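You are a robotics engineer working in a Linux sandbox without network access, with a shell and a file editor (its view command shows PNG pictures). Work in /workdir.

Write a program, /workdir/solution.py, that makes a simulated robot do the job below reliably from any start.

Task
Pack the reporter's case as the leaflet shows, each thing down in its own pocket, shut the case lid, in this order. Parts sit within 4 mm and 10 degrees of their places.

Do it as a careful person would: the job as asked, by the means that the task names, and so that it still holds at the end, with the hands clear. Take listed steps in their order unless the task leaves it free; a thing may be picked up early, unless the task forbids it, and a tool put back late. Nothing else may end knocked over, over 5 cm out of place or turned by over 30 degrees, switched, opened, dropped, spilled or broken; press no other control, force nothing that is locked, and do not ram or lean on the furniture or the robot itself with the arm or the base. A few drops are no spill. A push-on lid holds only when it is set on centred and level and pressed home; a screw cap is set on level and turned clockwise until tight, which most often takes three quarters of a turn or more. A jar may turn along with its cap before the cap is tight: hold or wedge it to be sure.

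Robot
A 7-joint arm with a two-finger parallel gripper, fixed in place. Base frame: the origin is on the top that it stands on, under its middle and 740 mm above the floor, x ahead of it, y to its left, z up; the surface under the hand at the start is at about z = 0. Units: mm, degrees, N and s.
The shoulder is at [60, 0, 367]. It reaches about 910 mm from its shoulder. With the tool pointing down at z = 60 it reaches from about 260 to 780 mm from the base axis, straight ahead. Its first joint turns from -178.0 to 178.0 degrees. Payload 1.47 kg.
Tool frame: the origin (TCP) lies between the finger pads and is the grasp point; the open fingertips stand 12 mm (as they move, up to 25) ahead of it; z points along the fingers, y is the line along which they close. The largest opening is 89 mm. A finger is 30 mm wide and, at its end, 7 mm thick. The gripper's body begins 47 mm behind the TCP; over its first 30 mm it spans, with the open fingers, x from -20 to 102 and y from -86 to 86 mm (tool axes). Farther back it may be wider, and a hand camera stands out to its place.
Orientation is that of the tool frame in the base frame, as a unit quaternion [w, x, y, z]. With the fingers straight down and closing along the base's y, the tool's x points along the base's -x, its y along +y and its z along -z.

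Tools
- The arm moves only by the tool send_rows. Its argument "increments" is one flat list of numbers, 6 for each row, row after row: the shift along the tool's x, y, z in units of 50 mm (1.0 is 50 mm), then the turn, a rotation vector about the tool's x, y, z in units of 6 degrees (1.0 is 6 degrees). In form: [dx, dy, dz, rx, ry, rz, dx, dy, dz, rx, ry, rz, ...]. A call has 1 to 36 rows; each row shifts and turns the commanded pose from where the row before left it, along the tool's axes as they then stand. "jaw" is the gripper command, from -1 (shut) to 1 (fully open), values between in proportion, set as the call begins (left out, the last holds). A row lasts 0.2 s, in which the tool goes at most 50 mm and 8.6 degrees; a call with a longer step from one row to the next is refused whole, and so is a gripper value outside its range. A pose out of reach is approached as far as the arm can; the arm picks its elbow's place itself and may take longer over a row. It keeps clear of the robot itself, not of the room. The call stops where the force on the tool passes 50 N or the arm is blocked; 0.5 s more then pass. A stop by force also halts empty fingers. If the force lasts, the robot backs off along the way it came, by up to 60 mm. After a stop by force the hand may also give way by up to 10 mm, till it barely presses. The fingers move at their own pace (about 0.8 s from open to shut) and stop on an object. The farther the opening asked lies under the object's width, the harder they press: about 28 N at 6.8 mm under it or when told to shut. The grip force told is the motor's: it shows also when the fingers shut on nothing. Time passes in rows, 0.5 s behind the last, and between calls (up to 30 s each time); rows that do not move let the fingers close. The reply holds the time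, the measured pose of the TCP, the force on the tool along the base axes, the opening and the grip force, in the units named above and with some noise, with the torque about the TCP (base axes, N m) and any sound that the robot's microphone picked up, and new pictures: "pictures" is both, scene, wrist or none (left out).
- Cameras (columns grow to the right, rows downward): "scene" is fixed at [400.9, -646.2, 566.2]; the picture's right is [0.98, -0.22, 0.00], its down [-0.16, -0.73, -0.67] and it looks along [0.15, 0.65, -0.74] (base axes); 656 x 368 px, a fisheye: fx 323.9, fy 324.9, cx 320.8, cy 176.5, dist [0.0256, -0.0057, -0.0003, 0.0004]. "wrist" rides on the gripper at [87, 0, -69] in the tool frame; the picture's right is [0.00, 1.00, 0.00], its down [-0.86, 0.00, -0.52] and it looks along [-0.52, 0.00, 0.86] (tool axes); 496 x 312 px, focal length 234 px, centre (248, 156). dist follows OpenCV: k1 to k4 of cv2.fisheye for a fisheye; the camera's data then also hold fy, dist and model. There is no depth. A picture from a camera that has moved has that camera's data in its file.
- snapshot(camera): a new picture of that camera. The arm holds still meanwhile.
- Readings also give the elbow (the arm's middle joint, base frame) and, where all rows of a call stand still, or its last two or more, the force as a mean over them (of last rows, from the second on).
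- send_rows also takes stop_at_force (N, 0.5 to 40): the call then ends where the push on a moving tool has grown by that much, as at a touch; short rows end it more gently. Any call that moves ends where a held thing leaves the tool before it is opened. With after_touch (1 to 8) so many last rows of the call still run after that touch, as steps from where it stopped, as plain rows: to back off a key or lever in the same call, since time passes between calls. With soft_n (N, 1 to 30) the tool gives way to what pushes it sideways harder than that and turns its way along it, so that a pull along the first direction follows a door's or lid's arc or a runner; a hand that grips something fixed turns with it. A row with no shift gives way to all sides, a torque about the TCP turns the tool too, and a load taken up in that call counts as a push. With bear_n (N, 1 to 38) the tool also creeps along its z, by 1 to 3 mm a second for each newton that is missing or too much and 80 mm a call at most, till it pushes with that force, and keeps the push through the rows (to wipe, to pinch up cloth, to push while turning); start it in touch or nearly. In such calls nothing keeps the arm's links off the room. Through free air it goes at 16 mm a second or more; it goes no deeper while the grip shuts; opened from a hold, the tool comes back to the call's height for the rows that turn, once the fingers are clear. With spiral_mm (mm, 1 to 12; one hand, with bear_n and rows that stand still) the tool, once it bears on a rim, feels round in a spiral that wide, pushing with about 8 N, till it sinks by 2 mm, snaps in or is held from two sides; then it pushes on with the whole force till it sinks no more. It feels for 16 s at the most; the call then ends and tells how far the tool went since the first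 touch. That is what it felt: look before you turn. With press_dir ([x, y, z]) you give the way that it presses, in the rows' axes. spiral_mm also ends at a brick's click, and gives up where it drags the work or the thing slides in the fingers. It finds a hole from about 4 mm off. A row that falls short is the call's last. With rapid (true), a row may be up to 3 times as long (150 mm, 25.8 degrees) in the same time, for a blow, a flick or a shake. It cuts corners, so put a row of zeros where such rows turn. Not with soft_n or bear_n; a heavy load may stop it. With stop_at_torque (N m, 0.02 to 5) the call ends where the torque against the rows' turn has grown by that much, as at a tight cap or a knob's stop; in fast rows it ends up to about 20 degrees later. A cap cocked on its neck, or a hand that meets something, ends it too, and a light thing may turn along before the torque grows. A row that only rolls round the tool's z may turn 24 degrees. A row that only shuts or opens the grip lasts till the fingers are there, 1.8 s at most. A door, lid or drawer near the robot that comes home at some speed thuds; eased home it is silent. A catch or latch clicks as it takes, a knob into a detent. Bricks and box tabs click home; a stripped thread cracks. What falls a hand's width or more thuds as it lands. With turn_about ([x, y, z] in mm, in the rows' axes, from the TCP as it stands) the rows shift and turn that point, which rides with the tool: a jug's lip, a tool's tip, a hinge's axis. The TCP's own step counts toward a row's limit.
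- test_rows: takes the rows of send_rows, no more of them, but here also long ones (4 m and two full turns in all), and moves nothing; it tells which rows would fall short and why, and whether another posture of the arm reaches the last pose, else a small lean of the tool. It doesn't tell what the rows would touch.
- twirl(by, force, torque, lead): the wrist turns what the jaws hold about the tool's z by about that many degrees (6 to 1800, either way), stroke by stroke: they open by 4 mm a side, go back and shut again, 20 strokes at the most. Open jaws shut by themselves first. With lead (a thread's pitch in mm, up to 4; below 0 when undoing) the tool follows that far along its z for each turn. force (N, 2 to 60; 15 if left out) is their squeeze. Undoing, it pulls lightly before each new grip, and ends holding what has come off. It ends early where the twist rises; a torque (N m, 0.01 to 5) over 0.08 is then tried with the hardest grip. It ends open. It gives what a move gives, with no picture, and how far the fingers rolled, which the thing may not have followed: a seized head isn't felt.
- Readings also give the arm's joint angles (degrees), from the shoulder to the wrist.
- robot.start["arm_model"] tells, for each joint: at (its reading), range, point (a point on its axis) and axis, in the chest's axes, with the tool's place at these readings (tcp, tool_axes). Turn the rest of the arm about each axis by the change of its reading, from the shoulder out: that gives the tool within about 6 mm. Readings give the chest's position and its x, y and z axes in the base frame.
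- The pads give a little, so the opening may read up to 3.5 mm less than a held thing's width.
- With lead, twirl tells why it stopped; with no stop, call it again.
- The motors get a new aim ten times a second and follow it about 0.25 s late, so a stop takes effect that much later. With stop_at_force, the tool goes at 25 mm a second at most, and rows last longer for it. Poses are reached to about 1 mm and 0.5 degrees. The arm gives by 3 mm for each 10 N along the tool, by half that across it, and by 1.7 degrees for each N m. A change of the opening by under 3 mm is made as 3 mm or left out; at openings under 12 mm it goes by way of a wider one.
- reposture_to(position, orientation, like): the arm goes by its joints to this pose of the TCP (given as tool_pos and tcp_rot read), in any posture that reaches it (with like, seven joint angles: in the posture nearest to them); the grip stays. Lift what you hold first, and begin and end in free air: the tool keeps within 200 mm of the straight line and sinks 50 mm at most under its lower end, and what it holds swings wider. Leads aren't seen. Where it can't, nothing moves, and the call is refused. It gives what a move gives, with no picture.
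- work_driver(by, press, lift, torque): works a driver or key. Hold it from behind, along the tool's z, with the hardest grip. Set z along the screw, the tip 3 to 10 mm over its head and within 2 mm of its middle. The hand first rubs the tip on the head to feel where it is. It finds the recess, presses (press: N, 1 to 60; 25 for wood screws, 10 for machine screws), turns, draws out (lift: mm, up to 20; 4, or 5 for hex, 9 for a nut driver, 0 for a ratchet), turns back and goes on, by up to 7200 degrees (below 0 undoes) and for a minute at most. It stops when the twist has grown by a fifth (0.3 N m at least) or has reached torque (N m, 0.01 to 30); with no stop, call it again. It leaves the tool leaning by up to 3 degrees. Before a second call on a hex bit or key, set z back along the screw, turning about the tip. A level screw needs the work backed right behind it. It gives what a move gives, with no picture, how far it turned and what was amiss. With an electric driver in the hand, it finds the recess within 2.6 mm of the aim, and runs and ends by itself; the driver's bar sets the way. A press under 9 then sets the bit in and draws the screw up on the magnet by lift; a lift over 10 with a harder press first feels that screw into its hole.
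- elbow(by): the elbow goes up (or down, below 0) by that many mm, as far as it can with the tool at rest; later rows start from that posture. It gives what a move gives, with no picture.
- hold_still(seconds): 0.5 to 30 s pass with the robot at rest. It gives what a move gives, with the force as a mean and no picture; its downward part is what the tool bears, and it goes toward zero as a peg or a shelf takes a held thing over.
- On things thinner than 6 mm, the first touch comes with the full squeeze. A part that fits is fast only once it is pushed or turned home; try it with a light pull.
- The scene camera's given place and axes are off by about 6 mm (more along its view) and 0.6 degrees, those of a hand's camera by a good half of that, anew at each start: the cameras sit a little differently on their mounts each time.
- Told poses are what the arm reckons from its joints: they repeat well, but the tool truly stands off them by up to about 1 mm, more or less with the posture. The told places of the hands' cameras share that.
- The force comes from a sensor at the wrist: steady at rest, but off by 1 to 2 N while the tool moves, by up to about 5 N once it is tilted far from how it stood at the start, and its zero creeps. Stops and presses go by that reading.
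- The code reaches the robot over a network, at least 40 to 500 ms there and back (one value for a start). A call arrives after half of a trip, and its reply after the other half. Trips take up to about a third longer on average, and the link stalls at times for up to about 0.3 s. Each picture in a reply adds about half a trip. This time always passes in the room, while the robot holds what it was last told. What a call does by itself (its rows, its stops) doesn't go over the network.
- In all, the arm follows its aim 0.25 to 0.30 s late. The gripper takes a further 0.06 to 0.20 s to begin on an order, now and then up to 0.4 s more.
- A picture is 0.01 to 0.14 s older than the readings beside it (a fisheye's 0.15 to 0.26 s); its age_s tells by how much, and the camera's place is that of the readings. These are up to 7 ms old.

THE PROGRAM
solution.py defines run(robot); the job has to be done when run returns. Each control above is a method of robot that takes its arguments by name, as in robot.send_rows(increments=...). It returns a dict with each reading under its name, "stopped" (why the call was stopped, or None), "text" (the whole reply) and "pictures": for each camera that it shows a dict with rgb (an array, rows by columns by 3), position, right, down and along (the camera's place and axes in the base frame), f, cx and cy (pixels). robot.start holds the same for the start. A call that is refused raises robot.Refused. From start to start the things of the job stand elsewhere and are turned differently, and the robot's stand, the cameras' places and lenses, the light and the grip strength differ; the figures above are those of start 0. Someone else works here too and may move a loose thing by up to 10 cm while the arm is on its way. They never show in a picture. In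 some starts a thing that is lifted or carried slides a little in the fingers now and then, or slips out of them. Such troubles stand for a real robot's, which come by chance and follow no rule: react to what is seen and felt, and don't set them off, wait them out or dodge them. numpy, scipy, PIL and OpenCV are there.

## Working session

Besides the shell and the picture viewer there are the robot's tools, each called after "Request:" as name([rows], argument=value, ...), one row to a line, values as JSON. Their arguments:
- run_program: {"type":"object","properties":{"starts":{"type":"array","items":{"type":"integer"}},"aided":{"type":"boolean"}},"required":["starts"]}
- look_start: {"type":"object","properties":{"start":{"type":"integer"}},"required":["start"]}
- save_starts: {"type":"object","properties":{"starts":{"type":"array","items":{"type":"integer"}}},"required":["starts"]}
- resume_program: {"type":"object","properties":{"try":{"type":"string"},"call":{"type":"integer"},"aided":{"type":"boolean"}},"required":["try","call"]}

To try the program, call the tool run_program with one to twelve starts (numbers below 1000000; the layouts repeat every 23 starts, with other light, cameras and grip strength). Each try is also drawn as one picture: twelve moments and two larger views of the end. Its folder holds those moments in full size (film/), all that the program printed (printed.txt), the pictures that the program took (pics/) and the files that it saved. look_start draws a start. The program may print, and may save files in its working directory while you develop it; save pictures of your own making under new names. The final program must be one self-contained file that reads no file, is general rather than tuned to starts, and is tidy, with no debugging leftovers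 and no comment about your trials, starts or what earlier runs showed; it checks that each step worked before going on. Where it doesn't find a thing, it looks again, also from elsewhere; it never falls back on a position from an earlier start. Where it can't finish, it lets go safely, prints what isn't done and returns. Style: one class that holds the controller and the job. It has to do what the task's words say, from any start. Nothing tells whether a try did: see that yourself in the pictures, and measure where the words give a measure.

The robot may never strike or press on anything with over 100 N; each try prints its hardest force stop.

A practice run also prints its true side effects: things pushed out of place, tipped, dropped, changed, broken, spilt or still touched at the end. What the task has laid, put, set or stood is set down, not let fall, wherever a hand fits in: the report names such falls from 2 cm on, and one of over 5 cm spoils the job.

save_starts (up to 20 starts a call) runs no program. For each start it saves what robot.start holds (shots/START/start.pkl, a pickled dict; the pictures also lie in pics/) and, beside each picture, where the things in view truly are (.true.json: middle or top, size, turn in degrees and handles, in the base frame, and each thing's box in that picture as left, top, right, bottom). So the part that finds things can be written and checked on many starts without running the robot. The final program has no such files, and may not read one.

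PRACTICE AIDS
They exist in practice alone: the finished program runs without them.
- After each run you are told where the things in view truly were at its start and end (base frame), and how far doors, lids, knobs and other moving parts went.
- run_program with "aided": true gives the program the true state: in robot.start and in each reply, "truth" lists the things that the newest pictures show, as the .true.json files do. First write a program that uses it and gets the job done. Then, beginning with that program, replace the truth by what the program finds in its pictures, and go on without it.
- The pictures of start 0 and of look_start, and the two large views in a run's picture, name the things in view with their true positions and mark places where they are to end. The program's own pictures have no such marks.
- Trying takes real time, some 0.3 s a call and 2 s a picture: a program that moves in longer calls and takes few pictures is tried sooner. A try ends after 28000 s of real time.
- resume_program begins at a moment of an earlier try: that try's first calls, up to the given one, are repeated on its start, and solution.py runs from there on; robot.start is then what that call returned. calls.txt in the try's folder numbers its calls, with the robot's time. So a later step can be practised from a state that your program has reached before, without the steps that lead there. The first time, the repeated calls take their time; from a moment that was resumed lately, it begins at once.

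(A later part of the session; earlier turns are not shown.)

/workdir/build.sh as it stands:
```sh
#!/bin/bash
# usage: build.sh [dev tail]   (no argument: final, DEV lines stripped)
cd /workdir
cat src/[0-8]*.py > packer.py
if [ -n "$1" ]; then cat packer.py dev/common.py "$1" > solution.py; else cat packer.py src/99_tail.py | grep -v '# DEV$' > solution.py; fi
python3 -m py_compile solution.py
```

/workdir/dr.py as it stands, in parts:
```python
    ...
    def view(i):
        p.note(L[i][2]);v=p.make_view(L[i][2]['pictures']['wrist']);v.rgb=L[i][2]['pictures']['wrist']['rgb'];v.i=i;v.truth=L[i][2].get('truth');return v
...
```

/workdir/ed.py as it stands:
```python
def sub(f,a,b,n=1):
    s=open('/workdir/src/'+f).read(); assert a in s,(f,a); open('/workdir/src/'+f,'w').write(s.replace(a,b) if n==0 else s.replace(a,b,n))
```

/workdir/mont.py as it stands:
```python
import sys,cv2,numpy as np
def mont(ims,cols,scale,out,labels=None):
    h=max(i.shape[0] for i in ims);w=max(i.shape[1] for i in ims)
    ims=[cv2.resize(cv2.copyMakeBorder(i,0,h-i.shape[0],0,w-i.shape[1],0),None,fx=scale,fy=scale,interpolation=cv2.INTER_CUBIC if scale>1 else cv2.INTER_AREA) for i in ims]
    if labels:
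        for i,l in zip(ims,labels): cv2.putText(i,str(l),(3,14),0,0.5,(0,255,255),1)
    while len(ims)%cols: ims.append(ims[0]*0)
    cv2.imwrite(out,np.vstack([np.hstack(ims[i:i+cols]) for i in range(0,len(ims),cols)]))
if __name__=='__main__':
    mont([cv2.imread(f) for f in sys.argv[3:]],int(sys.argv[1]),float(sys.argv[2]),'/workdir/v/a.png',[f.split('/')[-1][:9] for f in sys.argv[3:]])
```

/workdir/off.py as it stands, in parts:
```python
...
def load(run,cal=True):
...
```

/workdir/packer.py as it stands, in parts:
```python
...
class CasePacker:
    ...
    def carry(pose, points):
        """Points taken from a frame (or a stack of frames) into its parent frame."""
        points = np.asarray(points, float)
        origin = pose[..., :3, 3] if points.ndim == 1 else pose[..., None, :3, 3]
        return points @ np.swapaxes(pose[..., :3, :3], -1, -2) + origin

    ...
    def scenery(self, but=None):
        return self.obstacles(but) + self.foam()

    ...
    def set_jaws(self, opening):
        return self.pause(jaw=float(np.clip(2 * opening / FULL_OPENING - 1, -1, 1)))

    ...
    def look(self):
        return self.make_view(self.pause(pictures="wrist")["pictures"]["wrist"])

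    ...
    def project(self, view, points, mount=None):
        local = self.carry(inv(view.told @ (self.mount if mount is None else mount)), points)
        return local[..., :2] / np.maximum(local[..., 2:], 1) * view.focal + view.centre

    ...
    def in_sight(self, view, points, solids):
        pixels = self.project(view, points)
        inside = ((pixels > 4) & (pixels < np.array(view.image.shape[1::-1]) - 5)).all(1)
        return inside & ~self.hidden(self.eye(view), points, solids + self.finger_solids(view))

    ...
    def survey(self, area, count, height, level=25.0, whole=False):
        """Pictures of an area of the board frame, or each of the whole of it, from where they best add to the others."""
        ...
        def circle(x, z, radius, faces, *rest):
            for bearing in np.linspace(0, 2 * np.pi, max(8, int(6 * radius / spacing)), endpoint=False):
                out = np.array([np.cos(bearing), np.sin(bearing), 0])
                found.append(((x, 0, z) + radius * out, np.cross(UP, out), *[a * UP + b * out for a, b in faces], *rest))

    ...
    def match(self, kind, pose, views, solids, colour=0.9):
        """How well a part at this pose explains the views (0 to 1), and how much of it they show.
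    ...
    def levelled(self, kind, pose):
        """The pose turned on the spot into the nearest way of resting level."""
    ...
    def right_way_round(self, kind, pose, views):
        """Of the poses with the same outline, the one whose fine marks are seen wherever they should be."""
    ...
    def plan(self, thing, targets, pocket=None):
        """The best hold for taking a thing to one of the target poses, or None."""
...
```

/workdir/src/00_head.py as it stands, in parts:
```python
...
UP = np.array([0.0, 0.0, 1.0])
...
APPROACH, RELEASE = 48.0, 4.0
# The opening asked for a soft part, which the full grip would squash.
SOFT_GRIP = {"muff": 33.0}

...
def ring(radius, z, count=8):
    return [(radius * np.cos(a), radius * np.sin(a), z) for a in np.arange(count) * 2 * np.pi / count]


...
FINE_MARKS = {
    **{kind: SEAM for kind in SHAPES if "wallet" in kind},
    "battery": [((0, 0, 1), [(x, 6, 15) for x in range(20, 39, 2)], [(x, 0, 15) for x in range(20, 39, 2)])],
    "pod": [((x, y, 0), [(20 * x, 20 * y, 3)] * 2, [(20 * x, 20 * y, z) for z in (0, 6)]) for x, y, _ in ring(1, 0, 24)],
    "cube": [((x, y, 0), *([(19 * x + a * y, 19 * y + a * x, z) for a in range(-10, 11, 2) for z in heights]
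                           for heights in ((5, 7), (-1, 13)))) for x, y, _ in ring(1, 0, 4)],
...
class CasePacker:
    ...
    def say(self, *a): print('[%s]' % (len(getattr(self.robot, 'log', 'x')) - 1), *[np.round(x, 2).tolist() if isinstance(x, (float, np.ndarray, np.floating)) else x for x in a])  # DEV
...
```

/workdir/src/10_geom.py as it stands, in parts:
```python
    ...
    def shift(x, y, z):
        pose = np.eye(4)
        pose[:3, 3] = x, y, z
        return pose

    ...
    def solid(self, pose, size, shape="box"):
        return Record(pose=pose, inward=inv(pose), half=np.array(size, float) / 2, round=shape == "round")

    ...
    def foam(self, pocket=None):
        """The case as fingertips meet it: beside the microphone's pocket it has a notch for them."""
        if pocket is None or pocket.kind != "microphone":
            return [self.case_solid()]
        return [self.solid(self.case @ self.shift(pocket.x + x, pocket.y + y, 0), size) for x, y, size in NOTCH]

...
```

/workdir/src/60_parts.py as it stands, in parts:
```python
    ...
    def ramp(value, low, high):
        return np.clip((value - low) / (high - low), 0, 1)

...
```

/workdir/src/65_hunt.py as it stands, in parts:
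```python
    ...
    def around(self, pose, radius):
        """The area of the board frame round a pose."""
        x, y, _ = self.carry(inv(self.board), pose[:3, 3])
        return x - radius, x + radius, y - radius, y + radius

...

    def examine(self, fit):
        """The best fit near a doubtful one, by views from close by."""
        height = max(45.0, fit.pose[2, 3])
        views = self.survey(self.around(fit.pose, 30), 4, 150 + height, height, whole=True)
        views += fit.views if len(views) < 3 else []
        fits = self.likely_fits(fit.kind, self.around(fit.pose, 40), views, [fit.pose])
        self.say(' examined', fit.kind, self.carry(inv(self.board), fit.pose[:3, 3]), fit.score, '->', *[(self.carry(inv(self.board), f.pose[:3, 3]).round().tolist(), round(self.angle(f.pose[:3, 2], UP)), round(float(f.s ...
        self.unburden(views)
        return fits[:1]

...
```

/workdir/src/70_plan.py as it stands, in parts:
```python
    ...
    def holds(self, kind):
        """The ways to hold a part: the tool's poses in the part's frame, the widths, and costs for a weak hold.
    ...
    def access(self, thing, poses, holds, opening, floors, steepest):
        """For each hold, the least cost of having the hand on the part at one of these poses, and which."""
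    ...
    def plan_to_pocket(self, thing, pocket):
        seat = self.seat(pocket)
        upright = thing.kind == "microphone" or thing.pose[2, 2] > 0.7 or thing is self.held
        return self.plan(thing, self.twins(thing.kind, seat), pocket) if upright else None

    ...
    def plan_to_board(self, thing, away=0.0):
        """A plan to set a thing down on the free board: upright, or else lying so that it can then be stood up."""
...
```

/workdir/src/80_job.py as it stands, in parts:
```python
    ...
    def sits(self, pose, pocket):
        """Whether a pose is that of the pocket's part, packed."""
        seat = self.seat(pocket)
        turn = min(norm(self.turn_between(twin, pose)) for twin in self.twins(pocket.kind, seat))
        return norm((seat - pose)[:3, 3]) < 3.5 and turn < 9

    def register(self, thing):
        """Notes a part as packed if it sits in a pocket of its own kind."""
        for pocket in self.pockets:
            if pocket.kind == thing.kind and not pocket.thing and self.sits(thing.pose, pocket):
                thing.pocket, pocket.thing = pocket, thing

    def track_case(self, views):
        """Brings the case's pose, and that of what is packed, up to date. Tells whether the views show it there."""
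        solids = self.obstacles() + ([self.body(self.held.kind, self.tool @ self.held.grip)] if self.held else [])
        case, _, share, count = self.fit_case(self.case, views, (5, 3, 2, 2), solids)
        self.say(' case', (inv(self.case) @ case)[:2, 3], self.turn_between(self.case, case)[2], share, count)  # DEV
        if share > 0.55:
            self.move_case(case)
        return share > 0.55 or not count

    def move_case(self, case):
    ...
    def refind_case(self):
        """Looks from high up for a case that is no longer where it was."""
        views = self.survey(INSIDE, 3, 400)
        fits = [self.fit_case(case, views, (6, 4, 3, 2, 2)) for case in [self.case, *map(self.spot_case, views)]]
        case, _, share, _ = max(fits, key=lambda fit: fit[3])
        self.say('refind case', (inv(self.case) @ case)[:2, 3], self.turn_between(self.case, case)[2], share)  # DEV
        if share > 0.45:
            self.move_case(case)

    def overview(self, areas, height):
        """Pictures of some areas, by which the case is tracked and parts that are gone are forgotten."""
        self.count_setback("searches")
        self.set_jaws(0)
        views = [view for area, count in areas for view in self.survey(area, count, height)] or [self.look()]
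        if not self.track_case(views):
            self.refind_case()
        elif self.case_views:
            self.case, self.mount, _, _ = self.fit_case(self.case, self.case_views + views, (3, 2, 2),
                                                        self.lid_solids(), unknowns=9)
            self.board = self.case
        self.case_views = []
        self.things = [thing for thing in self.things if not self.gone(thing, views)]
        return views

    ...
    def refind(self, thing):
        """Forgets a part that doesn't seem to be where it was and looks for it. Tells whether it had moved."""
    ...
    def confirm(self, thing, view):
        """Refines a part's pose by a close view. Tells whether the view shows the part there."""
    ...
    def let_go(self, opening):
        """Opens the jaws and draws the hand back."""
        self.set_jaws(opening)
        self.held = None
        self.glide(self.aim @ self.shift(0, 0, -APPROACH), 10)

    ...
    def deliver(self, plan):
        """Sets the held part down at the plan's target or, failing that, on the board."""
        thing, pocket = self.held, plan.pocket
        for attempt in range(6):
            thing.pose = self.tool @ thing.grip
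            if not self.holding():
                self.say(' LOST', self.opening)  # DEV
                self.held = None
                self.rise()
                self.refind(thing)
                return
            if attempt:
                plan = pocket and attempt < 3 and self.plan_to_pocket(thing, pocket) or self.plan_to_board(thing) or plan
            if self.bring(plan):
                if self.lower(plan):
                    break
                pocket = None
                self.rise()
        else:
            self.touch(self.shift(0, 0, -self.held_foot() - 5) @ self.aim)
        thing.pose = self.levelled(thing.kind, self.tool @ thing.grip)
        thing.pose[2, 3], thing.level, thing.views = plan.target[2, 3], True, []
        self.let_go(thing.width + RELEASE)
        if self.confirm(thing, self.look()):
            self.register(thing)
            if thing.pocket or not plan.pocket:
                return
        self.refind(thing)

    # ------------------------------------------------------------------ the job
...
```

```bash
cd /workdir && python - <<'E'
from ed import sub
sub('00_head.py', '"muff": 33.0', '"muff": 31.0')
sub('80_job.py', '''    def track_case(self, views):''', '''    def packed_in_place(self, views):
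        """Whether the views show the packed parts, three of them at least, where they are thought to be."""
        matches = [self.match(thing.kind, thing.pose, views, self.scenery(but=thing))
                   for thing in self.things if thing.pocket]
        scores = [score for score, shown in matches if shown > 0.5]
        self.say(' packed', np.array(scores))  # DEV
        return len(scores) > 2 and np.median(scores) > 0.35

    def track_case(self, views):''')
sub('80_job.py', '''        return share > 0.55 or not count
''', '''        return share > 0.55 or not count or self.packed_in_place(views)
''')
sub('80_job.py', '''        case, _, share, _ = max(fits, key=lambda fit: fit[3])''', '''        case, _, share, count = max(fits, key=lambda fit: fit[3])''')
sub('80_job.py', '''        if share > 0.45:
''', '''        if share > 0.45 and count > 60 and not self.packed_in_place(views):
''')
sub('80_job.py', '''        if not self.track_case(views):
            self.refind_case()
        elif''', '''        if not self.packed_in_place(views) and not self.track_case(views):
            self.refind_case()
        elif''')
sub('80_job.py', '''        thing.pose = self.levelled(thing.kind, self.tool @ thing.grip)
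        thing.pose[2, 3], thing.level, thing.views = plan.target[2, 3], True, []
        self.let_go(thing.width + RELEASE)
        if self.confirm(thing, self.look()):
            self.register(thing)
            if thing.pocket or not plan.pocket:
                return
        self.refind(thing)
''', '''        self.leave(thing, plan)

    def leave(self, thing, plan):
        """Lets go of a part that has been set down, and looks for it anew unless it was felt and is seen in place."""
        thing.pose = self.levelled(thing.kind, self.tool @ thing.grip)
        felt_down = thing.pose[2, 3] < plan.target[2, 3] + 4
        thing.pose[2, 3], thing.level, thing.views = plan.target[2, 3], True, []
        self.let_go(thing.width + RELEASE)
        if not (felt_down and self.confirm(thing, self.look())) or plan.pocket and not self.sits(thing.pose, plan.pocket):
            self.refind(thing)
        elif plan.pocket:
            self.register(thing)
        elif thing.kind in FINE_MARKS:
            thing.pose = self.right_way_round(thing.kind, thing.pose, self.close_views(thing.pose))
            self.say(' votes', self.dbg['votes'])  # DEV
''')
sub('65_hunt.py', '''    def examine(self, fit):
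        """The best fit near a doubtful one, by views from close by."""
        height = max(45.0, fit.pose[2, 3])
        views = self.survey(self.around(fit.pose, 30), 4, 150 + height, height, whole=True)
''', '''    def close_views(self, pose):
        """Pictures of a place from close by and from several sides."""
        height = max(45.0, pose[2, 3])
        self.set_jaws(0)
        return self.survey(self.around(pose, 30), 4, 150 + height, height, whole=True)

    def examine(self, fit):
        """The best fit near a doubtful one, by views from close by."""
        views = self.close_views(fit.pose)
''')
E
cat t_ins.py; grep -h "^\[[0-9]*\] inspect" runs/025*/say.txt | awk '{k=$3; s=$NF; if(!(k in m)||s<m[k])m[k]=s; t[k]+=s;n[k]++} END{for(k in m)printf "%s min %.2f mean %.2f; ",k,m[k],t[k]/n[k]}'; (OMP_NUM_THREADS=1 timeout 570 python t_det.py '012*' > /tmp/det.txt 2>&1 &) ; ls -d runs/012* | wc -l
```

```text
"""re-run the final inspection of logged runs"""
from off import *
import sys,re
from multiprocessing import Pool
def one(r):
    if not os.path.exists(r+'/say.txt'): return r+' -'
    I=re.findall(r'\[(\d+)\] inspect',open(r+'/say.txt').read())
    if not I: return r+' no inspect'
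    i=int(I[-1]);L=pickle.load(open(r+'/log.pkl','rb'));p=CasePacker(Record(start=L[0][2]));p.board,p.mount=pickle.load(open(r+'/cal2.pkl','rb'));p.dbg={};p.say=lambda *a:0
    S=pickle.load(open(r+'/states.pkl','rb'));p.case=S[max(S)][0];V=[]
    for k in range(i,0,-1):
        if 'wrist' in (L[k][2].get('pictures') or {}) and len(V)<4: p.note(L[k][2]);V.append(p.make_view(L[k][2]['pictures']['wrist']))
    for q in p.pockets: q.thing=Record(kind=q.kind,pose=p.seat(q),pocket=q);p.things.append(q.thing)
    s=r[5:]+' '
    for t in p.things:
        f=p.measure(t.kind,t.pose,V,p.scenery(but=t));po=p.right_way_round(t.kind,f.pose,V)
        s+='%s%d'%(t.kind[:2],f.score*100)+('/%d'%(100*(p.dbg['votes'][0]-p.dbg['votes'][1:].max())) if t.kind in FINE_MARKS else '')+('' if p.sits(po,t.pocket) else '!!')+' '
    return s
with Pool(2) as P: print('\n'.join(P.map(one,[r for a in sys.argv[1:] for r in sorted(glob.glob('runs/'+a))],1)))
tape min 0.83 mean 0.89; battery min 0.66 mean 0.74; cube min 0.88 mean 0.92; cell min 0.35 mean 0.51; pod min 0.82 mean 0.89; red min 0.80 mean 0.86; white min 0.91 mean 0.94; recorder min 0.77 mean 0.79; adaptor min 0.70 mean 0.79; microphone min 0.43 mean 0.59; muff min 0.29 mean 0.85; blue min 0.79 mean 0.82; 12
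```

```bash
cd /workdir && ./build.sh && awk 'length>120{print FILENAME": "FNR": "$0}' solution.py; grep -n "dbg\|say(" solution.py; python -m pyflakes solution.py 2>&1 | head; cat src/99_tail.py; wc -l solution.py
```

```text
solution.py: 121:     "pod": [((x, y, 0), [(20 * x, 20 * y, 3)] * 2, [(20 * x, 20 * y, z) for z in (0, 6)]) for x, y, _ in ring(1, 0, 24)],
solution.py: 275:                 hollow = self.solid(self.case @ self.shift(pocket.x, pocket.y, pocket.floor + 100), (width, length, 200),
solution.py: 619:         """Pictures of an area of the board frame, or each of the whole of it, from where they best add to the others."""
solution.py: 863:                 found.append(((x, 0, z) + radius * out, np.cross(UP, out), *[a * UP + b * out for a, b in faces], *rest))
solution.py: 1003:                                 edge=(pixels * across).sum(1) + offsets, trust=self.ramp(strength / view.faint, 0.6, 2.6),
solution.py: 1476:                 put, where = self.access(thing, targets, holds[batch], width + RELEASE, floors + self.foam(pocket), steepest)
solution.py: 1784:                 plan = pocket and attempt < 3 and self.plan_to_pocket(thing, pocket) or self.plan_to_board(thing) or plan
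solution.py: 1800:         if not (felt_down and self.confirm(thing, self.look())) or plan.pocket and not self.sits(thing.pose, plan.pocket):
solution.py: 1810:         """The part to move next, and how, to get this pocket filled: straight in, to a better place, or out of the way."""
solution.py: 1816:         for things, planner in ((wanted, lambda thing: self.plan_to_pocket(thing, pocket)), (wanted, self.plan_to_board),
python3.13: No module named pyflakes


def run(robot):
    CasePacker(robot).do_job()
1911 solution.py
```

```bash
cd /workdir && python - <<'E'
from ed import sub
sub('00_head.py', ''' for z in (0, 6)]) for x, y, _ in ring(1, 0, 24)],''', ''' for z in (0, 6)])
            for x, y, _ in ring(1, 0, 24)],''')
sub('10_geom.py', '''                hollow = self.solid(self.case @ self.shift(pocket.x, pocket.y, pocket.floor + 100), (width, length, 200),
                                    shape if length < 60 else "box")
''', '''                hollow = self.solid(self.case @ self.shift(pocket.x, pocket.y, pocket.floor + 100),
                                    (width, length, 200), shape if length < 60 else "box")
''')
sub('40_see.py', '''"""Pictures of an area of the board frame, or each of the whole of it, from where they best add to the others."""''',
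 '''"""Pictures that best add to one another, of an area of the board frame: each of a piece, or of the whole."""''')
sub('60_parts.py', '''                found.append(((x, 0, z) + radius * out, np.cross(UP, out), *[a * UP + b * out for a, b in faces], *rest))
''', '''                normals = [a * UP + b * out for a, b in faces]
                found.append(((x, 0, z) + radius * out, np.cross(UP, out), *normals, *rest))
''')
sub('60_parts.py', '''                                edge=(pixels * across).sum(1) + offsets, trust=self.ramp(strength / view.faint, 0.6, 2.6),
''', '''                                edge=(pixels * across).sum(1) + offsets,
                                trust=self.ramp(strength / view.faint, 0.6, 2.6),
''')
sub('70_plan.py', '''                put, where = self.access(thing, targets, holds[batch], width + RELEASE, floors + self.foam(pocket), steepest)
''', '''                put, where = self.access(thing, targets, holds[batch], width + RELEASE,
                                         floors + self.foam(pocket), steepest)
''')
sub('80_job.py', '''                plan = pocket and attempt < 3 and self.plan_to_pocket(thing, pocket) or self.plan_to_board(thing) or plan
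''', '''                again = self.plan_to_pocket(thing, pocket) if pocket and attempt < 3 else None
                plan = again or self.plan_to_board(thing) or plan
''')
sub('80_job.py', '''        if not (felt_down and self.confirm(thing, self.look())) or plan.pocket and not self.sits(thing.pose, plan.pocket):
''', '''        placed = felt_down and self.confirm(thing, self.look())
        if not placed or (plan.pocket and not self.sits(thing.pose, plan.pocket)):
''')
sub('80_job.py', '''"""The part to move next, and how, to get this pocket filled: straight in, to a better place, or out of the way."""''',
 '''"""The part to move next to fill this pocket, and how: straight in, to a better place, or out of the way."""''')
sub('80_job.py', '''        for things, planner in ((wanted, lambda thing: self.plan_to_pocket(thing, pocket)), (wanted, self.plan_to_board),
                                (beside,''', '''        for things, planner in ((wanted, lambda thing: self.plan_to_pocket(thing, pocket)),
                                (wanted, self.plan_to_board),
                                (beside,''')
E
./build.sh && awk 'length>120{print FNR}' solution.py; cut -c1-330 /tmp/det.txt
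```

```text
012_start0 49s batt:75,/0 micr:66,/0 reco:64,/0 cell:75,61,63,67,/0 adap:66,56,53,/0 whit:89,/0 blue:84,/0 red :90,/0 cube:84,/25 muff:93,/0 pod:75,/0 tape:84,/28 
012_start10 48s batt:71,/0 micr:64,/21 reco:86,/27 cell:64,61,74,73,/0 adap:82,76,69,/16 whit:97,/0 blue:86,/0 red :92,/0 cube:90t22,/0 muff:95,/0 pod:92t22,/0 tape:83,/30 
012_start12 46s batt:76,/0 micr:77,/0 reco:69,/0 cell:81,86,85,44,/0 adap:71,62,56,/21 whit:94,/0 blue:91,/0 red :91,/0 cube:80,/0 muff:75,/0 pod:80,/0 tape:88,/0 
012_start14 48s batt:72,/0 micr:75,/0 reco:71t13,/37 cell:71,79,82,64,/0 adap:81,73,57,/22 whit:89,/0 blue:82,/0 red :83,/0 cube:87,/0 muff:96,/0 pod:81,/0 tape:83,/0 
012_start17 48s batt:73,/0 micr:76,/24 reco:64t11,/43 cell:78,75,68,64,/0 adap:59,52,67,/24 whit:89,/0 blue:79,/35 red :86,/0 cube:93,/0 muff:94,/0 pod:82,/0 tape:76t23,/0 
012_start19 47s batt:83,/0 micr:68,/0 reco:87,/27 cell:81,82,76,79,/0 adap:61,68,72,/14 whit:93,/0 blue:90,/0 red :89,/0 cube:91,/0 muff:95,/0 pod:72,/0 tape:83,/0 
012_start2 50s batt:86,/0 micr:67,/25 reco:75,/34 cell:74,65,80,62(E12.8),/28 adap:65,59,62,/28 whit:83,/0 blue:90,/0 red :85,/0 cube:89,/0 muff:76,/0 pod:82,/0 tape:86,/0 
012_start20 51s batt:79,/0 micr:72,/0 reco:76t21,/30 cell:84,75,78,68,/0 adap:69,69,69,/0 whit:94,/0 blue:84,/0 red :87,/47 cube:91t17,/0 muff:94,/0 pod:86,/0 tape:90,/0 
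012_start21 51s batt:67,/0 micr:55,/0 reco:72,/0 cell:65,47,68,50,/10 adap:58,58,62,/17 whit:84,/0 blue:83,/0 red :84,/0 cube:85,/0 muff:90,/0 pod:70,/0 tape:74,/0 
012_start22 51s batt:84,/0 micr:78,/18 reco:64,/0 cell:79,79,74,53,/12 adap:67,71,73,/0 whit:90,/0 blue:76,/16 red :90,/0 cube:83t24,/0 muff:93,/0 pod:83,/0 tape:87,/27 
012_start5 45s batt:77,/0 micr:63,/22 reco:82,/0 cell:78,69,79,80,/0 adap:71,77,64,/21 whit:86,/47 blue:73,/0 red :90,/0 cube:93t17,/0 muff:94,/0 pod:84,/0 tape:82,/0 
012_start7 47s batt:78,/0 micr:66,/0 reco:84,/23 cell:81,83,81,71,/0 adap:67,64,69,/23 whit:90,/0 blue:84,/0 red :88,/0 cube:89t23,/0 muff:96,/0 pod:75,/0 tape:89,/0 
```

```bash
cd /workdir; cat > t_x.py <<'E'
from off import *
r='runs/012_start2';p,V,T=load(r);p.dbg={};views=V[4:16]
T={tuple(t['centre']):t for v in V[:16] for t in v.truth or [] if 'cell' in t['name']}
print([(c,t['tilt'],t['yaw']) for c,t in T.items()])
TH=pickle.load(open(r+'/things2.pkl','rb'))
for k,pose,lv in TH:
    if k=='cell':
        e=min(norm(pose[:3,3]-c) for c in T)
        p.dbg['votes']=None;p.right_way_round(k,pose,views);print(pose[:3,3].round(1),pose[:3,2].round(2),lv,round(e,1),p.dbg['votes'])
        if e>5:
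            I=[]
            for v in views:
                if p.in_sight(v,pose[None,:3,3],[])[0]:
                    u=p.project(v,pose[:3,3]).round().astype(int)
                    im=cv2.getRectSubPix(np.ascontiguousarray(v.rgb[:,:,::-1]),(90,90),tuple(map(float,u)));im=cv2.resize(im,None,fx=3,fy=3,interpolation=cv2.INTER_CUBIC)
                    q=((p.project(v,p.carry(pose,(0,0,19)))-u+45)*3).astype(int);cv2.circle(im,tuple(q.tolist()),2,(0,0,255),-1);I.append(im)
            mont(I,4,1)
E
OMP_NUM_THREADS=1 python t_x.py
```

```text
[((519.0, 185.0, 7.0), 90, -1.0), ((555.0, 364.0, 35.0), 0, 116.0), ((670.0, 214.0, 25.0), 0, -101.0), ((609.0, 289.0, 35.0), 0, -135.0)]
[608.8 288.6  34.5] [-0.  0.  1.] True 0.7 None
[555.1 363.6  34.5] [0. 0. 1.] True 0.7 None
[669.9 213.9  24.5] [-0. -0.  1.] True 0.5 None
[518.9 184.    7. ] [-0.03 -1.    0.  ] True 1.0 [0.41786258 0.10862538]
```

View /workdir/v/a.png

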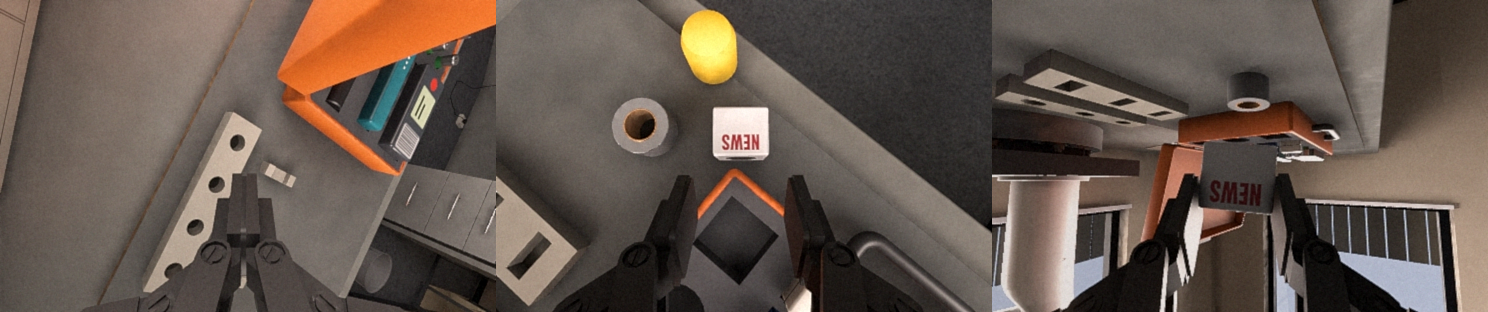

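```bash
cd /workdir; ./build.sh dev/drop.py
```

```text
(no output)
```

Request:
run_program(starts=[18,19,1,7,2,16], aided=true)

```text
start 18: the program ran to its end; ended at 2119 s after 877 calls; force stops 0; side effects: none; picture: runs/031_start18/film.png
truly, at the start (base frame, mm): field recorder middle [513.0, -565.0, 25.0], turned 106.0 degrees; interview microphone middle [329.0, -520.0, 26.0], turned 90.0 degrees; teal battery pack middle [399.0, -540.0, 25.0], turned 114.0 degrees; green spare cell middle [453.0, -427.0, 35.0], turned 129.0 degrees; green spare cell middle [232.0, -530.0, 35.0], turned 83.0 degrees; green spare cell middle [192.0, -571.0, 7.0], turned -88.0 degrees; green spare cell middle [299.0, -534.0, 35.0], turned -57.0 degrees; barrel adaptor middle [305.0, 1.0, 36.0], turned -38.0 degrees; barrel adaptor middle [423.0, 101.0, 36.0], turned 110.0 degrees; barrel adaptor middle [378.0, 37.0, 36.0], turned -167.0 degrees; red card wallet middle [493.0, 201.0, 6.0], turned 102.0 degrees; blue card wallet middle [382.0, 91.0, 31.0], turned 81.0 degrees; white card wallet middle [425.0, 154.0, 31.0], turned -139.0 degrees; gaffer tape roll middle [465.0, -6.0, 23.0], turned -40.0 degrees; purple earphone pod middle [326.0, 173.0, 20.0], turned -149.0 degrees; yellow wind muff middle [544.0, -6.0, 33.0], turned 102.0 degrees
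truly, at the end (base frame, mm): case lid middle [393.0, -235.0, 74.0], turned to -0.0 degrees (shut 0.0, open 105.0); orange reporter case middle [408.0, -235.0, 30.0], turned 90.0 degrees; grey parts board middle [385.0, -235.0, 14.0], turned 90.0 degrees
truly, parts that move: case lid turns from 0 (shut) to 105 (open) degrees: -0 at the start, -0 to -0 on the way, -0 at the end
[262] REFUSED 3 [-50.7, 34.2, -4.5, 111.0, 6; [327] REFUSED 3 [-54.2, 38.7, 0.7, 104.0, -5; [600] REFUSED 3 [-61.7, 40.7, -1.4, 97.2, 41
The case is packed and shut. drops 9
END t=2119 calls=875 real=3398 takes=38 retaps=0 TRUTH cube absent

start 19: the program ran to its end; ended at 1142 s after 529 calls; force stops 0; side effects: none; picture: runs/031_start19/film.png
truly, at the start (base frame, mm): field recorder middle [807.0, -70.0, 25.0], turned -89.0 degrees; interview microphone middle [638.0, -168.0, 26.0], turned 135.0 degrees; teal battery pack middle [695.0, -137.0, 25.0], turned 143.0 degrees; green spare cell middle [586.0, -258.0, 35.0], turned -89.0 degrees; green spare cell middle [547.0, -225.0, 35.0], turned -69.0 degrees; green spare cell middle [607.0, -87.0, 35.0], turned 166.0 degrees; green spare cell middle [627.0, -41.0, 35.0], turned 179.0 degrees; barrel adaptor middle [209.0, 218.0, 36.0], turned 153.0 degrees; barrel adaptor middle [409.0, 274.0, 36.0], turned 46.0 degrees; barrel adaptor middle [194.0, 400.0, 9.0], turned -134.0 degrees; red card wallet middle [303.0, 450.0, 31.0], turned -92.0 degrees; blue card wallet middle [270.0, 301.0, 31.0], turned -35.0 degrees; white card wallet middle [379.0, 386.0, 31.0], turned -102.0 degrees; gaffer tape roll middle [343.0, 251.0, 23.0], turned 135.0 degrees; purple earphone pod middle [312.0, 344.0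, 23.0], turned -84.0 degrees; yellow wind muff middle [382.0, 318.0, 33.0], turned 135.0 degrees
truly, at the end (base frame, mm): case lid middle [480.0, 77.0, 74.0], turned to -0.0 degrees (shut 0.0, open 105.0); orange reporter case middle [491.0, 87.0, 30.0], turned 135.0 degrees; grey parts board middle [474.0, 71.0, 14.0], turned 135.0 degrees
truly, parts that move: case lid turns from 0 (shut) to 105 (open) degrees: -0 at the start, -0 to -0 on the way, -0 at the end
[193] NO PLAN cell; [232] REFUSED 3 [81.4, 25.3, 1.1, 121.7, -29
The case is packed and shut. drops 2
END t=1142 calls=529 real=1975 takes=23 retaps=0 TRUTH cube absent

start 1: the program ran to its end; ended at 2756 s after 1212 calls; force stops 0; side effects: none; picture: runs/031_start1/film.png
truly, at the start (base frame, mm): field recorder middle [517.0, -592.0, 25.0], turned 19.0 degrees; interview microphone middle [329.0, -520.0, 26.0], turned 90.0 degrees; teal battery pack middle [377.0, -457.0, 25.0], turned 84.0 degrees; green spare cell middle [387.0, -545.0, 35.0], turned 166.0 degrees; green spare cell middle [444.0, -476.0, 35.0], turned -78.0 degrees; barrel adaptor middle [300.0, 84.0, 36.0], turned 49.0 degrees; barrel adaptor middle [290.0, 209.0, 9.0], turned 177.0 degrees; barrel adaptor middle [472.0, 61.0, 36.0], turned 94.0 degrees; red card wallet middle [340.0, 45.0, 35.0], turned 90.0 degrees; blue card wallet middle [366.0, 150.0, 31.0], turned -173.0 degrees; white card wallet middle [408.0, 61.0, 31.0], turned -80.0 degrees; gaffer tape roll middle [396.0, 6.0, 23.0], turned -169.0 degrees; purple earphone pod middle [540.0, 77.0, 23.0], turned 20.0 degrees; yellow wind muff middle [495.0, 5.0, 33.0], turned 90.0 degrees; news cube middle [414.0, 139.0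, 27.0], turned 8.0 degrees; case lid middle [241.0, -235.0, 142.0], turned to 105.0 degrees (shut 0.0, open 105.0)
truly, at the end (base frame, mm): case lid middle [392.0, -235.0, 79.0], turned to 2.4 degrees (shut 0.0, open 105.0); orange reporter case middle [408.0, -235.0, 30.0], turned 90.0 degrees; grey parts board middle [385.0, -235.0, 14.0], turned 90.0 degrees
truly, parts that move: case lid turns from 0 (shut) to 105 (open) degrees: 105 at the start, 2.4 to 105 on the way, 2.4 at the end
[279] REFUSED 3 [-24.9, 27.0, 0.1, 111.4, -1; [296] REFUSED 3 [-61.9, 28.5, 0.7, 107.4, 41; [304] REFUSED 3 [-24.1, 26.2, -1.0, 112.2, -; [327] REFUSED 3 [-26.1, 19.9, -0.1, 116.8, -; [343] REFUSED 3 [-63.1, 37.4, 0.9, 96.3, 34.; [351] REFUSED 3 [-24.4, 26.5, -0.5, 111.6, -; [375] REFUSED 3 [-25.4, 23.7, -1.0, 116.9, -; [400] REFUSED 3 [-25.5, 27.0, 0.7, 111.3, -1; [423] REFUSED 3 [-25.0, 26.9, 0.
                      ~~~~~~~~~~~~~~~~~~~~^^^^^^^^^^^^^^^^^^^^^^^^^^^^^^^^^^^^^^^^^^^^^^^^^^^^^^^^
  File "solution.py", line 1957, in g
    if len(s.log) > s.cap: raise KeyError('call cap')
                           ^^^^^^^^^^^^^^^^^^^^^^^^^^
KeyError: 'call cap' drops 8
END t=2756 calls=1201 real=4398 takes=54 retaps=0 TRUTH ok

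start 7: the program ran to its end; ended at 1145 s after 543 calls; force stops 0; side effects: none; picture: runs/031_start7/film.png
truly, at the start (base frame, mm): field recorder middle [419.0, -627.0, 25.0], turned 4.0 degrees; interview microphone middle [329.0, -520.0, 26.0], turned 90.0 degrees; teal battery pack middle [461.0, -525.0, 25.0], turned -39.0 degrees; green spare cell middle [366.0, -555.0, 35.0], turned -160.0 degrees; green spare cell middle [364.0, -487.0, 35.0], turned 22.0 degrees; green spare cell middle [241.0, -475.0, 35.0], turned -37.0 degrees; green spare cell middle [271.0, -405.0, 35.0], turned 46.0 degrees; barrel adaptor middle [280.0, -50.0, 36.0], turned 5.0 degrees; barrel adaptor middle [384.0, 197.0, 10.0], turned -2.0 degrees; barrel adaptor middle [269.0, 160.0, 36.0], turned 149.0 degrees; red card wallet middle [304.0, 109.0, 31.0], turned -4.0 degrees; blue card wallet middle [485.0, 153.0, 31.0], turned -97.0 degrees; white card wallet middle [406.0, 48.0, 31.0], turned -94.0 degrees; gaffer tape roll middle [400.0, -6.0, 23.0], turned -145.0 degrees; purple earphone pod middle [426.0, 141.0, 23.0], turned -150.0 degrees; yellow wind muff middle [486.0, 25.0, 33.0], turned -45.0 degrees
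truly, at the end (base frame, mm): case lid middle [393.0, -235.0, 74.0], turned to -0.0 degrees (shut 0.0, open 105.0); orange reporter case middle [408.0, -235.0, 30.0], turned 90.0 degrees; grey parts board middle [385.0, -235.0, 14.0], turned 90.0 degrees
truly, parts that move: case lid turns from 0 (shut) to 105 (open) degrees: -0 at the start, -0 to -0 on the way, -0 at the end
[394] REFUSED 3 [-32.7, 9.1, 1.3, 132.5, 22.; [437]  tap 3 off [0.09, 0.45, -0.92] [-0.4, 
The case is packed and shut. drops 4
END t=1145 calls=543 real=1960 takes=25 retaps=3 TRUTH cube absent

start 2: the program ran to its end; ended at 1416 s after 651 calls; force stops 0; side effects: none; picture: runs/031_start2/film.png
truly, at the start (base frame, mm): field recorder middle [712.0, 495.0, 25.0], turned 174.0 degrees; interview microphone middle [620.0, 329.0, 26.0], turned 180.0 degrees; teal battery pack middle [551.0, 429.0, 25.0], turned -37.0 degrees; green spare cell middle [519.0, 185.0, 7.0], turned -1.0 degrees; green spare cell middle [555.0, 364.0, 35.0], turned 116.0 degrees; green spare cell middle [670.0, 214.0, 25.0], turned -101.0 degrees; green spare cell middle [609.0, 289.0, 35.0], turned -135.0 degrees; barrel adaptor middle [-41.0, 441.0, 36.0], turned -116.0 degrees; barrel adaptor middle [21.0, 302.0, 36.0], turned 42.0 degrees; barrel adaptor middle [91.0, 302.0, 36.0], turned 127.0 degrees; red card wallet middle [147.0, 348.0, 31.0], turned -89.0 degrees; blue card wallet middle [-63.0, 515.0, 31.0], turned -92.0 degrees; white card wallet middle [158.0, 266.0, 31.0], turned -105.0 degrees; gaffer tape roll middle [109.0, 405.0, 23.0], turned 48.0 degrees; purple earphone pod middle [-52.0, 351.0, 23.0], turned -8.0 degrees; yellow wind muff middle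 [27.0, 434.0, 33.0], turned 99.0 degrees
truly, at the end (base frame, mm): case lid middle [335.0, 393.0, 74.0], turned to -0.0 degrees (shut 0.0, open 105.0); orange reporter case middle [335.0, 408.0, 30.0], turned 180.0 degrees; grey parts board middle [335.0, 385.0, 14.0], turned 180.0 degrees
truly, parts that move: case lid turns from 0 (shut) to 105 (open) degrees: -0 at the start, -0 to -0 on the way, -0 at the end
[408]  tap 3 off [-1.48, 0.03, -0.32] [-0.1,; [568] REFUSED 3 [92.0, 20.6, -2.6, 151.6, -2; [568] REFUSED 2 [92.0, 20.6, -2.6, 151.6, -2; [570] REFUSED 2 [94.0, 6.7, 2.5, 151.5, 9.9,; [570] REFUSED 1 [94.0, 6.7, 2.5, 151.5, 9.9,; [572] REFUSED 1 [100.4, 0.2, -1.6, 151.6, 22; [574] REFUSED 3 [102.4, -7.1, -0.9, 151.9, 3
The case is packed and shut. drops 6
END t=1416 calls=646 real=2430 takes=29 retaps=3 TRUTH cube absent

start 16: the program ran to its end; ended at 1185 s after 497 calls; force stops 0; side effects: none; picture: runs/031_start16/film.png
truly, at the start (base frame, mm): field recorder middle [734.0, 48.0, 25.0], turned -28.0 degrees; interview microphone middle [636.0, -100.0, 26.0], turned 135.0 degrees; teal battery pack middle [745.0, -83.0, 25.0], turned -62.0 degrees; green spare cell middle [523.0, -128.0, 35.0], turned 92.0 degrees; green spare cell middle [607.0, -127.0, 35.0], turned -59.0 degrees; green spare cell middle [488.0, -95.0, 35.0], turned 168.0 degrees; green spare cell middle [609.0, -197.0, 35.0], turned 82.0 degrees; barrel adaptor middle [144.0, 356.0, 36.0], turned -107.0 degrees; barrel adaptor middle [184.0, 375.0, 36.0], turned 4.0 degrees; barrel adaptor middle [129.0, 318.0, 36.0], turned -126.0 degrees; red card wallet middle [329.0, 265.0, 31.0], turned -20.0 degrees; blue card wallet middle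 [187.0, 307.0, 31.0], turned -135.0 degrees; white card wallet middle [515.0, 358.0, 6.0], turned -134.0 degrees; gaffer tape roll middle [267.0, 446.0, 23.0], turned -156.0 degrees; purple earphone pod middle [293.0, 365.0, 23.0], turned -121.0 degrees; yellow wind muff middle [411.0, 365.0, 33.0], turned -40.0 degrees
truly, at the end (base frame, mm): case lid middle [479.0, 147.0, 74.0], turned to -0.0 degrees (shut 0.0, open 105.0); orange reporter case middle [490.0, 158.0, 30.0], turned 135.0 degrees; grey parts board middle [474.0, 142.0, 14.0], turned 135.0 degrees
truly, parts that move: case lid turns from 0 (shut) to 105 (open) degrees: 105 at the start, -0 to 105 on the way, -0 at the end
[197] REFUSED 3 [-10.1, 37.4, -1.4, 100.8, -; [332] REFUSED 3 [12.8, 38.1, -0.8, 105.7, -6
The case is packed and shut. drops 4
END t=1185 calls=496 real=1960 takes=23 retaps=0 TRUTH ok
```

```bash
cd /workdir; cp -r src src_031; grep -E "take|DROP|LOST|REFIND|found|NO " runs/031_start1/say.txt | cut -c1-100 | awk 'NR>8' | head -90
```

```text
[124]  found [([-18.4, -14.8, 55.0], 90, False)]
[124] take cell cost 4.62 to [10.0, -295.0, 34.5] lean 0.0 0.0
[140] take cell cost 4.62 to [10.0, -295.0, 34.5] lean 0.0 0.0
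[155] take cell cost 4.62 to [10.0, -295.0, 34.5] lean 0.0 0.0
[170] take cell cost 4.62 to [10.0, -295.0, 34.5] lean 0.0 0.0
[185] take cell cost 4.62 to [10.0, -295.0, 34.5] lean 0.0 0.0
[200] take cell cost 4.62 to [10.0, -295.0, 34.5] lean 0.0 0.0
[215] take cell cost 4.62 to [10.0, -295.0, 34.5] lean 0.0 0.0
[230] take cell cost 10.67 to pocket lean 0.0 0.0
[240] DROP cell u=0.97
[241]  LOST 0.0
[241] REFIND cell
[261]  found [([26.7, 14.2, 55.0], 90, False)]
[261] take cell cost 44.3 to pocket lean 30.0 30.0
[287] take cell cost 44.2 to pocket lean 30.0 30.0
[312] take cell cost 44.21 to pocket lean 30.0 30.0
[335] take cell cost 43.84 to pocket lean 30.0 30.0
[359] take cell cost 43.84 to pocket lean 30.0 30.0
[383] take cell cost 43.88 to pocket lean 30.0 30.0
[408] take cell cost 43.86 to pocket lean 30.0 30.0
[431] take cell cost 13.07 to pocket lean 0.0 0.0
[441] DROP cell u=0.55
[442]  LOST 0.0
[442] REFIND cell
[462]  found [([56.8, -94.7, 71.3], 91, False)]
[462] take cell cost 13.07 to pocket lean 0.0 0.0
[478] take cell cost 8.92 to [25.0, -220.0, 17.0] lean 0.0 0.0
[494] take cell cost 9.73 to [115.0, -220.0, 17.0] lean 0.0 0.0
[511] take cell cost 49.64 to [115.0, -220.0, 34.5] lean 30.0 60.0
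[514] REFIND cell
[534]  found [([25.0, -219.5, 17.0], 90, False)]
[534] take cell cost 51.8 to [25.0, -220.0, 34.5] lean 60.0 30.0
[552] take cell cost 9.61 to pocket lean 0.0 0.0
[569] take adaptor cost 10.21 to pocket lean 7.5 7.5
[584] take adaptor cost 16.87 to pocket lean 7.5 7.5
[599] take adaptor cost 10.67 to [100.0, 370.0, 19.5] lean 10.0 0.0
[615] take adaptor cost 51.66 to [100.0, 370.0, 36.0] lean 45.0 45.0
[634] take adaptor cost 8.89 to pocket lean 0.0 0.0
[645] DROP adaptor u=0.91
[646]  LOST 0.0
[646] REFIND adaptor
[731]  found [([68.4, 90.9, 57.5], 90, False)]
[731] take adaptor cost 48.43 to [40.0, -220.0, 36.0] lean 30.0 60.0
[747] take adaptor cost 7.78 to pocket lean 0.0 0.0
[764] take cell cost 63.29 to [40.0, -220.0, 34.5] lean 30.79 60.0
[781] take cell cost 10.3 to pocket lean 0.0 0.0
[798] take cell cost 79.64 to [115.0, -220.0, 34.5] lean 30.0 60.0
[815] take cell cost 9.76 to pocket lean 0.0 0.0
[832] take white wallet cost 10.93 to pocket lean 7.5 7.5
[842] DROP white wallet u=0.00
[843]  LOST 0.0
[843] REFIND white wallet
[863]  found [([17.8, 316.4, 16.0], 90, False)]
[863] take white wallet cost 16.15 to [85.0, 310.0, 16.0] lean 7.5 7.5
[887] take white wallet cost 53.96 to [70.0, 310.0, 31.0] lean 30.0 60.0
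[912] take white wallet cost 10.55 to pocket lean 7.5 7.5
[927] take blue wallet cost 15.16 to pocket lean 7.5 7.5
[942] take red wallet cost 14.81 to pocket lean 7.5 7.5
[957] take cube cost 9.62 to pocket lean 7.5 7.5
[967] DROP cube u=0.06
[968]  LOST 0.0
[968] REFIND cube
[988]  found [([44.5, 322.6, 27.0], 0, False)]
[988] take cube cost 9.59 to pocket lean 7.5 7.5
[1003] take muff cost 24.2 to pocket lean 0.0 0.0
[1013] DROP muff u=0.67
[1014]  LOST 0.0
[1014] REFIND muff
[1034]  found [([92.9, 216.1, 30.0], 90, False)]
[1034] take muff cost 35.66 to [100.0, 220.0, 33.0] lean 45.86 45.0
[1050] take muff cost 24.41 to pocket lean 0.0 0.0
[1066] take pod cost 21.76 to pocket lean 0.0 0.0
[1076] DROP pod u=0.48
[1077]  LOST 0.0
[1077] REFIND pod
[1097]  found [([59.3, 246.5, 23.0], 180, False)]
[1097] take pod cost 37.83 to [115.0, 220.0, 30.0] lean 52.5 37.5
[1122] take pod cost 47.26 to [115.0, 220.0, 23.0] lean 31.47 60.0
[1152] take pod cost 21.8 to pocket lean 7.5 7.5
[1168] take tape cost 28.47 to pocket lean 7.5 7.5
```

```bash
cd /workdir && awk -F'[][]' '$2>=100 && $2<=156 || $2>=228 && $2<=232|| $2>=259 && $2<=288 || $2>=429 && $2<=433 || $2>=505 && $2<=536 || $2>=646&&$2<=731' runs/031_start1/say.txt | grep -v "packed\| case " | cut -c1-170 | head -90
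```

```text
[103] DROP cell u=0.87
[104]  LOST 0.0
[104] REFIND cell
[124]  examined cell [-18.53, -14.59, 55.0] 0.82 -> ([-18.0, -15.0, 55.0], 90, 0.85)
[124] search 5 missing []
[124]  found [([-18.4, -14.8, 55.0], 90, False)]
[124] take cell cost 4.62 to [10.0, -295.0, 34.5] lean 0.0 0.0
[128]  seen [-0.42, -0.27, 0.0] 0.0 score [0.69, 0.28, 0.38]
[131]  grip 13.9 [0.3, -0.6, 0.0]
[135]  in hand () [-0.04, 0.12, -0.0] [0.0, -0.0, -0.0] [0.72, 0.65, 0.27, 0.17, 0.65, 0.18, 0.01]
[137]  tap 0 off [-0.21, 0.02, -0.3] [0.4, -0.4, 0.4] 13.9
[140]  seen [0.2, -0.18, 0.0] 0.0 score [0.71, 0.41, 0.37]
[140] take cell cost 4.62 to [10.0, -295.0, 34.5] lean 0.0 0.0
[143]  seen [0.11, -0.13, 0.0] 0.0 score [0.7, 0.41, 0.36]
[146]  grip 13.9 [0.3, -0.8, 0.3]
[150]  in hand () [-0.07, 0.12, 0.0] [0.0, 0.0, 0.0] [0.69, 0.63, 0.26, 0.17, 0.64, 0.21, -0.03]
[152]  tap 0 off [0.73, -0.58, -0.2] [-0.2, -0.2, 0.8] 13.9
[155]  seen [-0.31, 0.56, 0.0] 0.0 score [0.72, 0.24, 0.55]
[155] take cell cost 4.62 to [10.0, -295.0, 34.5] lean 0.0 0.0
[230]  seen [-0.29, 0.44, 0.0] 0.0 score [0.72, 0.24, 0.38]
[230] take cell cost 10.67 to pocket lean 0.0 0.0
[261]  examined cell [26.52, 14.04, 55.0] 0.84 -> ([27.0, 14.0, 55.0], 90, 0.86)
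[261] search 5 missing []
[261]  found [([26.7, 14.2, 55.0], 90, False)]
[261] take cell cost 44.3 to pocket lean 30.0 30.0
[265]  seen [0.51, -0.2, 0.0] 0.0 score [0.36, 0.09, 0.17]
[268]  grip 13.9 [0.3, -0.6, -1.4]
[274]  in hand () [-0.05, -0.15, -0.03] [0.0, 0.0, -0.0] [0.77, 0.69, 0.69, 0.36, 0.72, 0.25, 0.19]
[276]  tap 0 off [0.43, -0.18, 43.7] [1.5, -1.5, 1.4] 13.9
[277]  in hand (np.float64(18.0), 46.5) [-0.05, 0.04, -0.03] [0.0, 0.0, -0.0] [0.71, 0.62, 0.62, 0.11, 0.64, 0.21, 0.1]
[279] REFUSED 3 [-24.9, 27.0, 0.1, 111.4, -18.2, 68.2, 155.8] [-57.6, 27.88, 0.0, 115.14, 53.98, 31.46, -103.32]
[282]  in hand () [-0.39, 0.19, -0.23] [-0.0, 0.0, -0.0] [0.77, 0.72, 0.72, 0.46, 0.78, 0.06, 0.29]
[284]  tap 0 off [-1.33, -0.38, 0.0] [0.1, -0.6, -1.2] 13.9
[287]  seen [-0.16, 0.28, 0.0] 0.0 score [0.41, 0.11, 0.15]
[287] take cell cost 44.2 to pocket lean 30.0 30.0
[431]  seen [-0.38, 0.23, 0.0] 0.0 score [0.39, 0.08, 0.16]
[431] take cell cost 13.07 to pocket lean 0.0 0.0
[506]  in hand () [0.0, -0.09, -1.18] [0.0, 1.59, 0.0] [0.71, 0.78, 0.54, 0.27, 0.78, 0.28, 0.33]
[508]  tap 0 off [0.56, 0.13, 1.41] [0.0, -1.2, -0.7] 13.9
[511]  seen [-0.6, 1.16, 0.0] -0.0 score [0.76, 0.51, 0.48]
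[511] take cell cost 49.64 to [115.0, -220.0, 34.5] lean 30.0 60.0
[514]  seen [0.16, 0.21, 0.0] 0.0 score [0.54, 0.49, 0.45]
[514] REFIND cell
[534]  examined cell [25.16, -219.54, 17.0] 0.8 -> ([25.0, -220.0, 17.0], 90, 0.8)
[534] search 5 missing []
[534]  found [([25.0, -219.5, 17.0], 90, False)]
[534] take cell cost 51.8 to [25.0, -220.0, 34.5] lean 60.0 30.0
[646]  LOST 0.0
[646] REFIND adaptor
[666]  examined adaptor [79.93, 57.49, 74.0] 0.64 -> ([80.0, 57.0, 74.0], 0, 0.4)
[675]  examined adaptor [41.48, -78.48, 96.4] 0.3 -> ([71.0, -92.0, 73.0], 93, 0.24)
[684]  examined adaptor [35.76, -110.27, 93.04] 0.3 -> ([71.0, -95.0, 72.0], 92, 0.26)
[684] search 5 missing ['adaptor']
[731]  examined adaptor [68.64, 90.98, 57.5] 0.67 -> ([68.0, 91.0, 58.0], 90, 0.57)
[731] search 18 missing []
[731]  found [([68.4, 90.9, 57.5], 90, False)]
[731] take adaptor cost 48.43 to [40.0, -220.0, 36.0] lean 30.0 60.0
```

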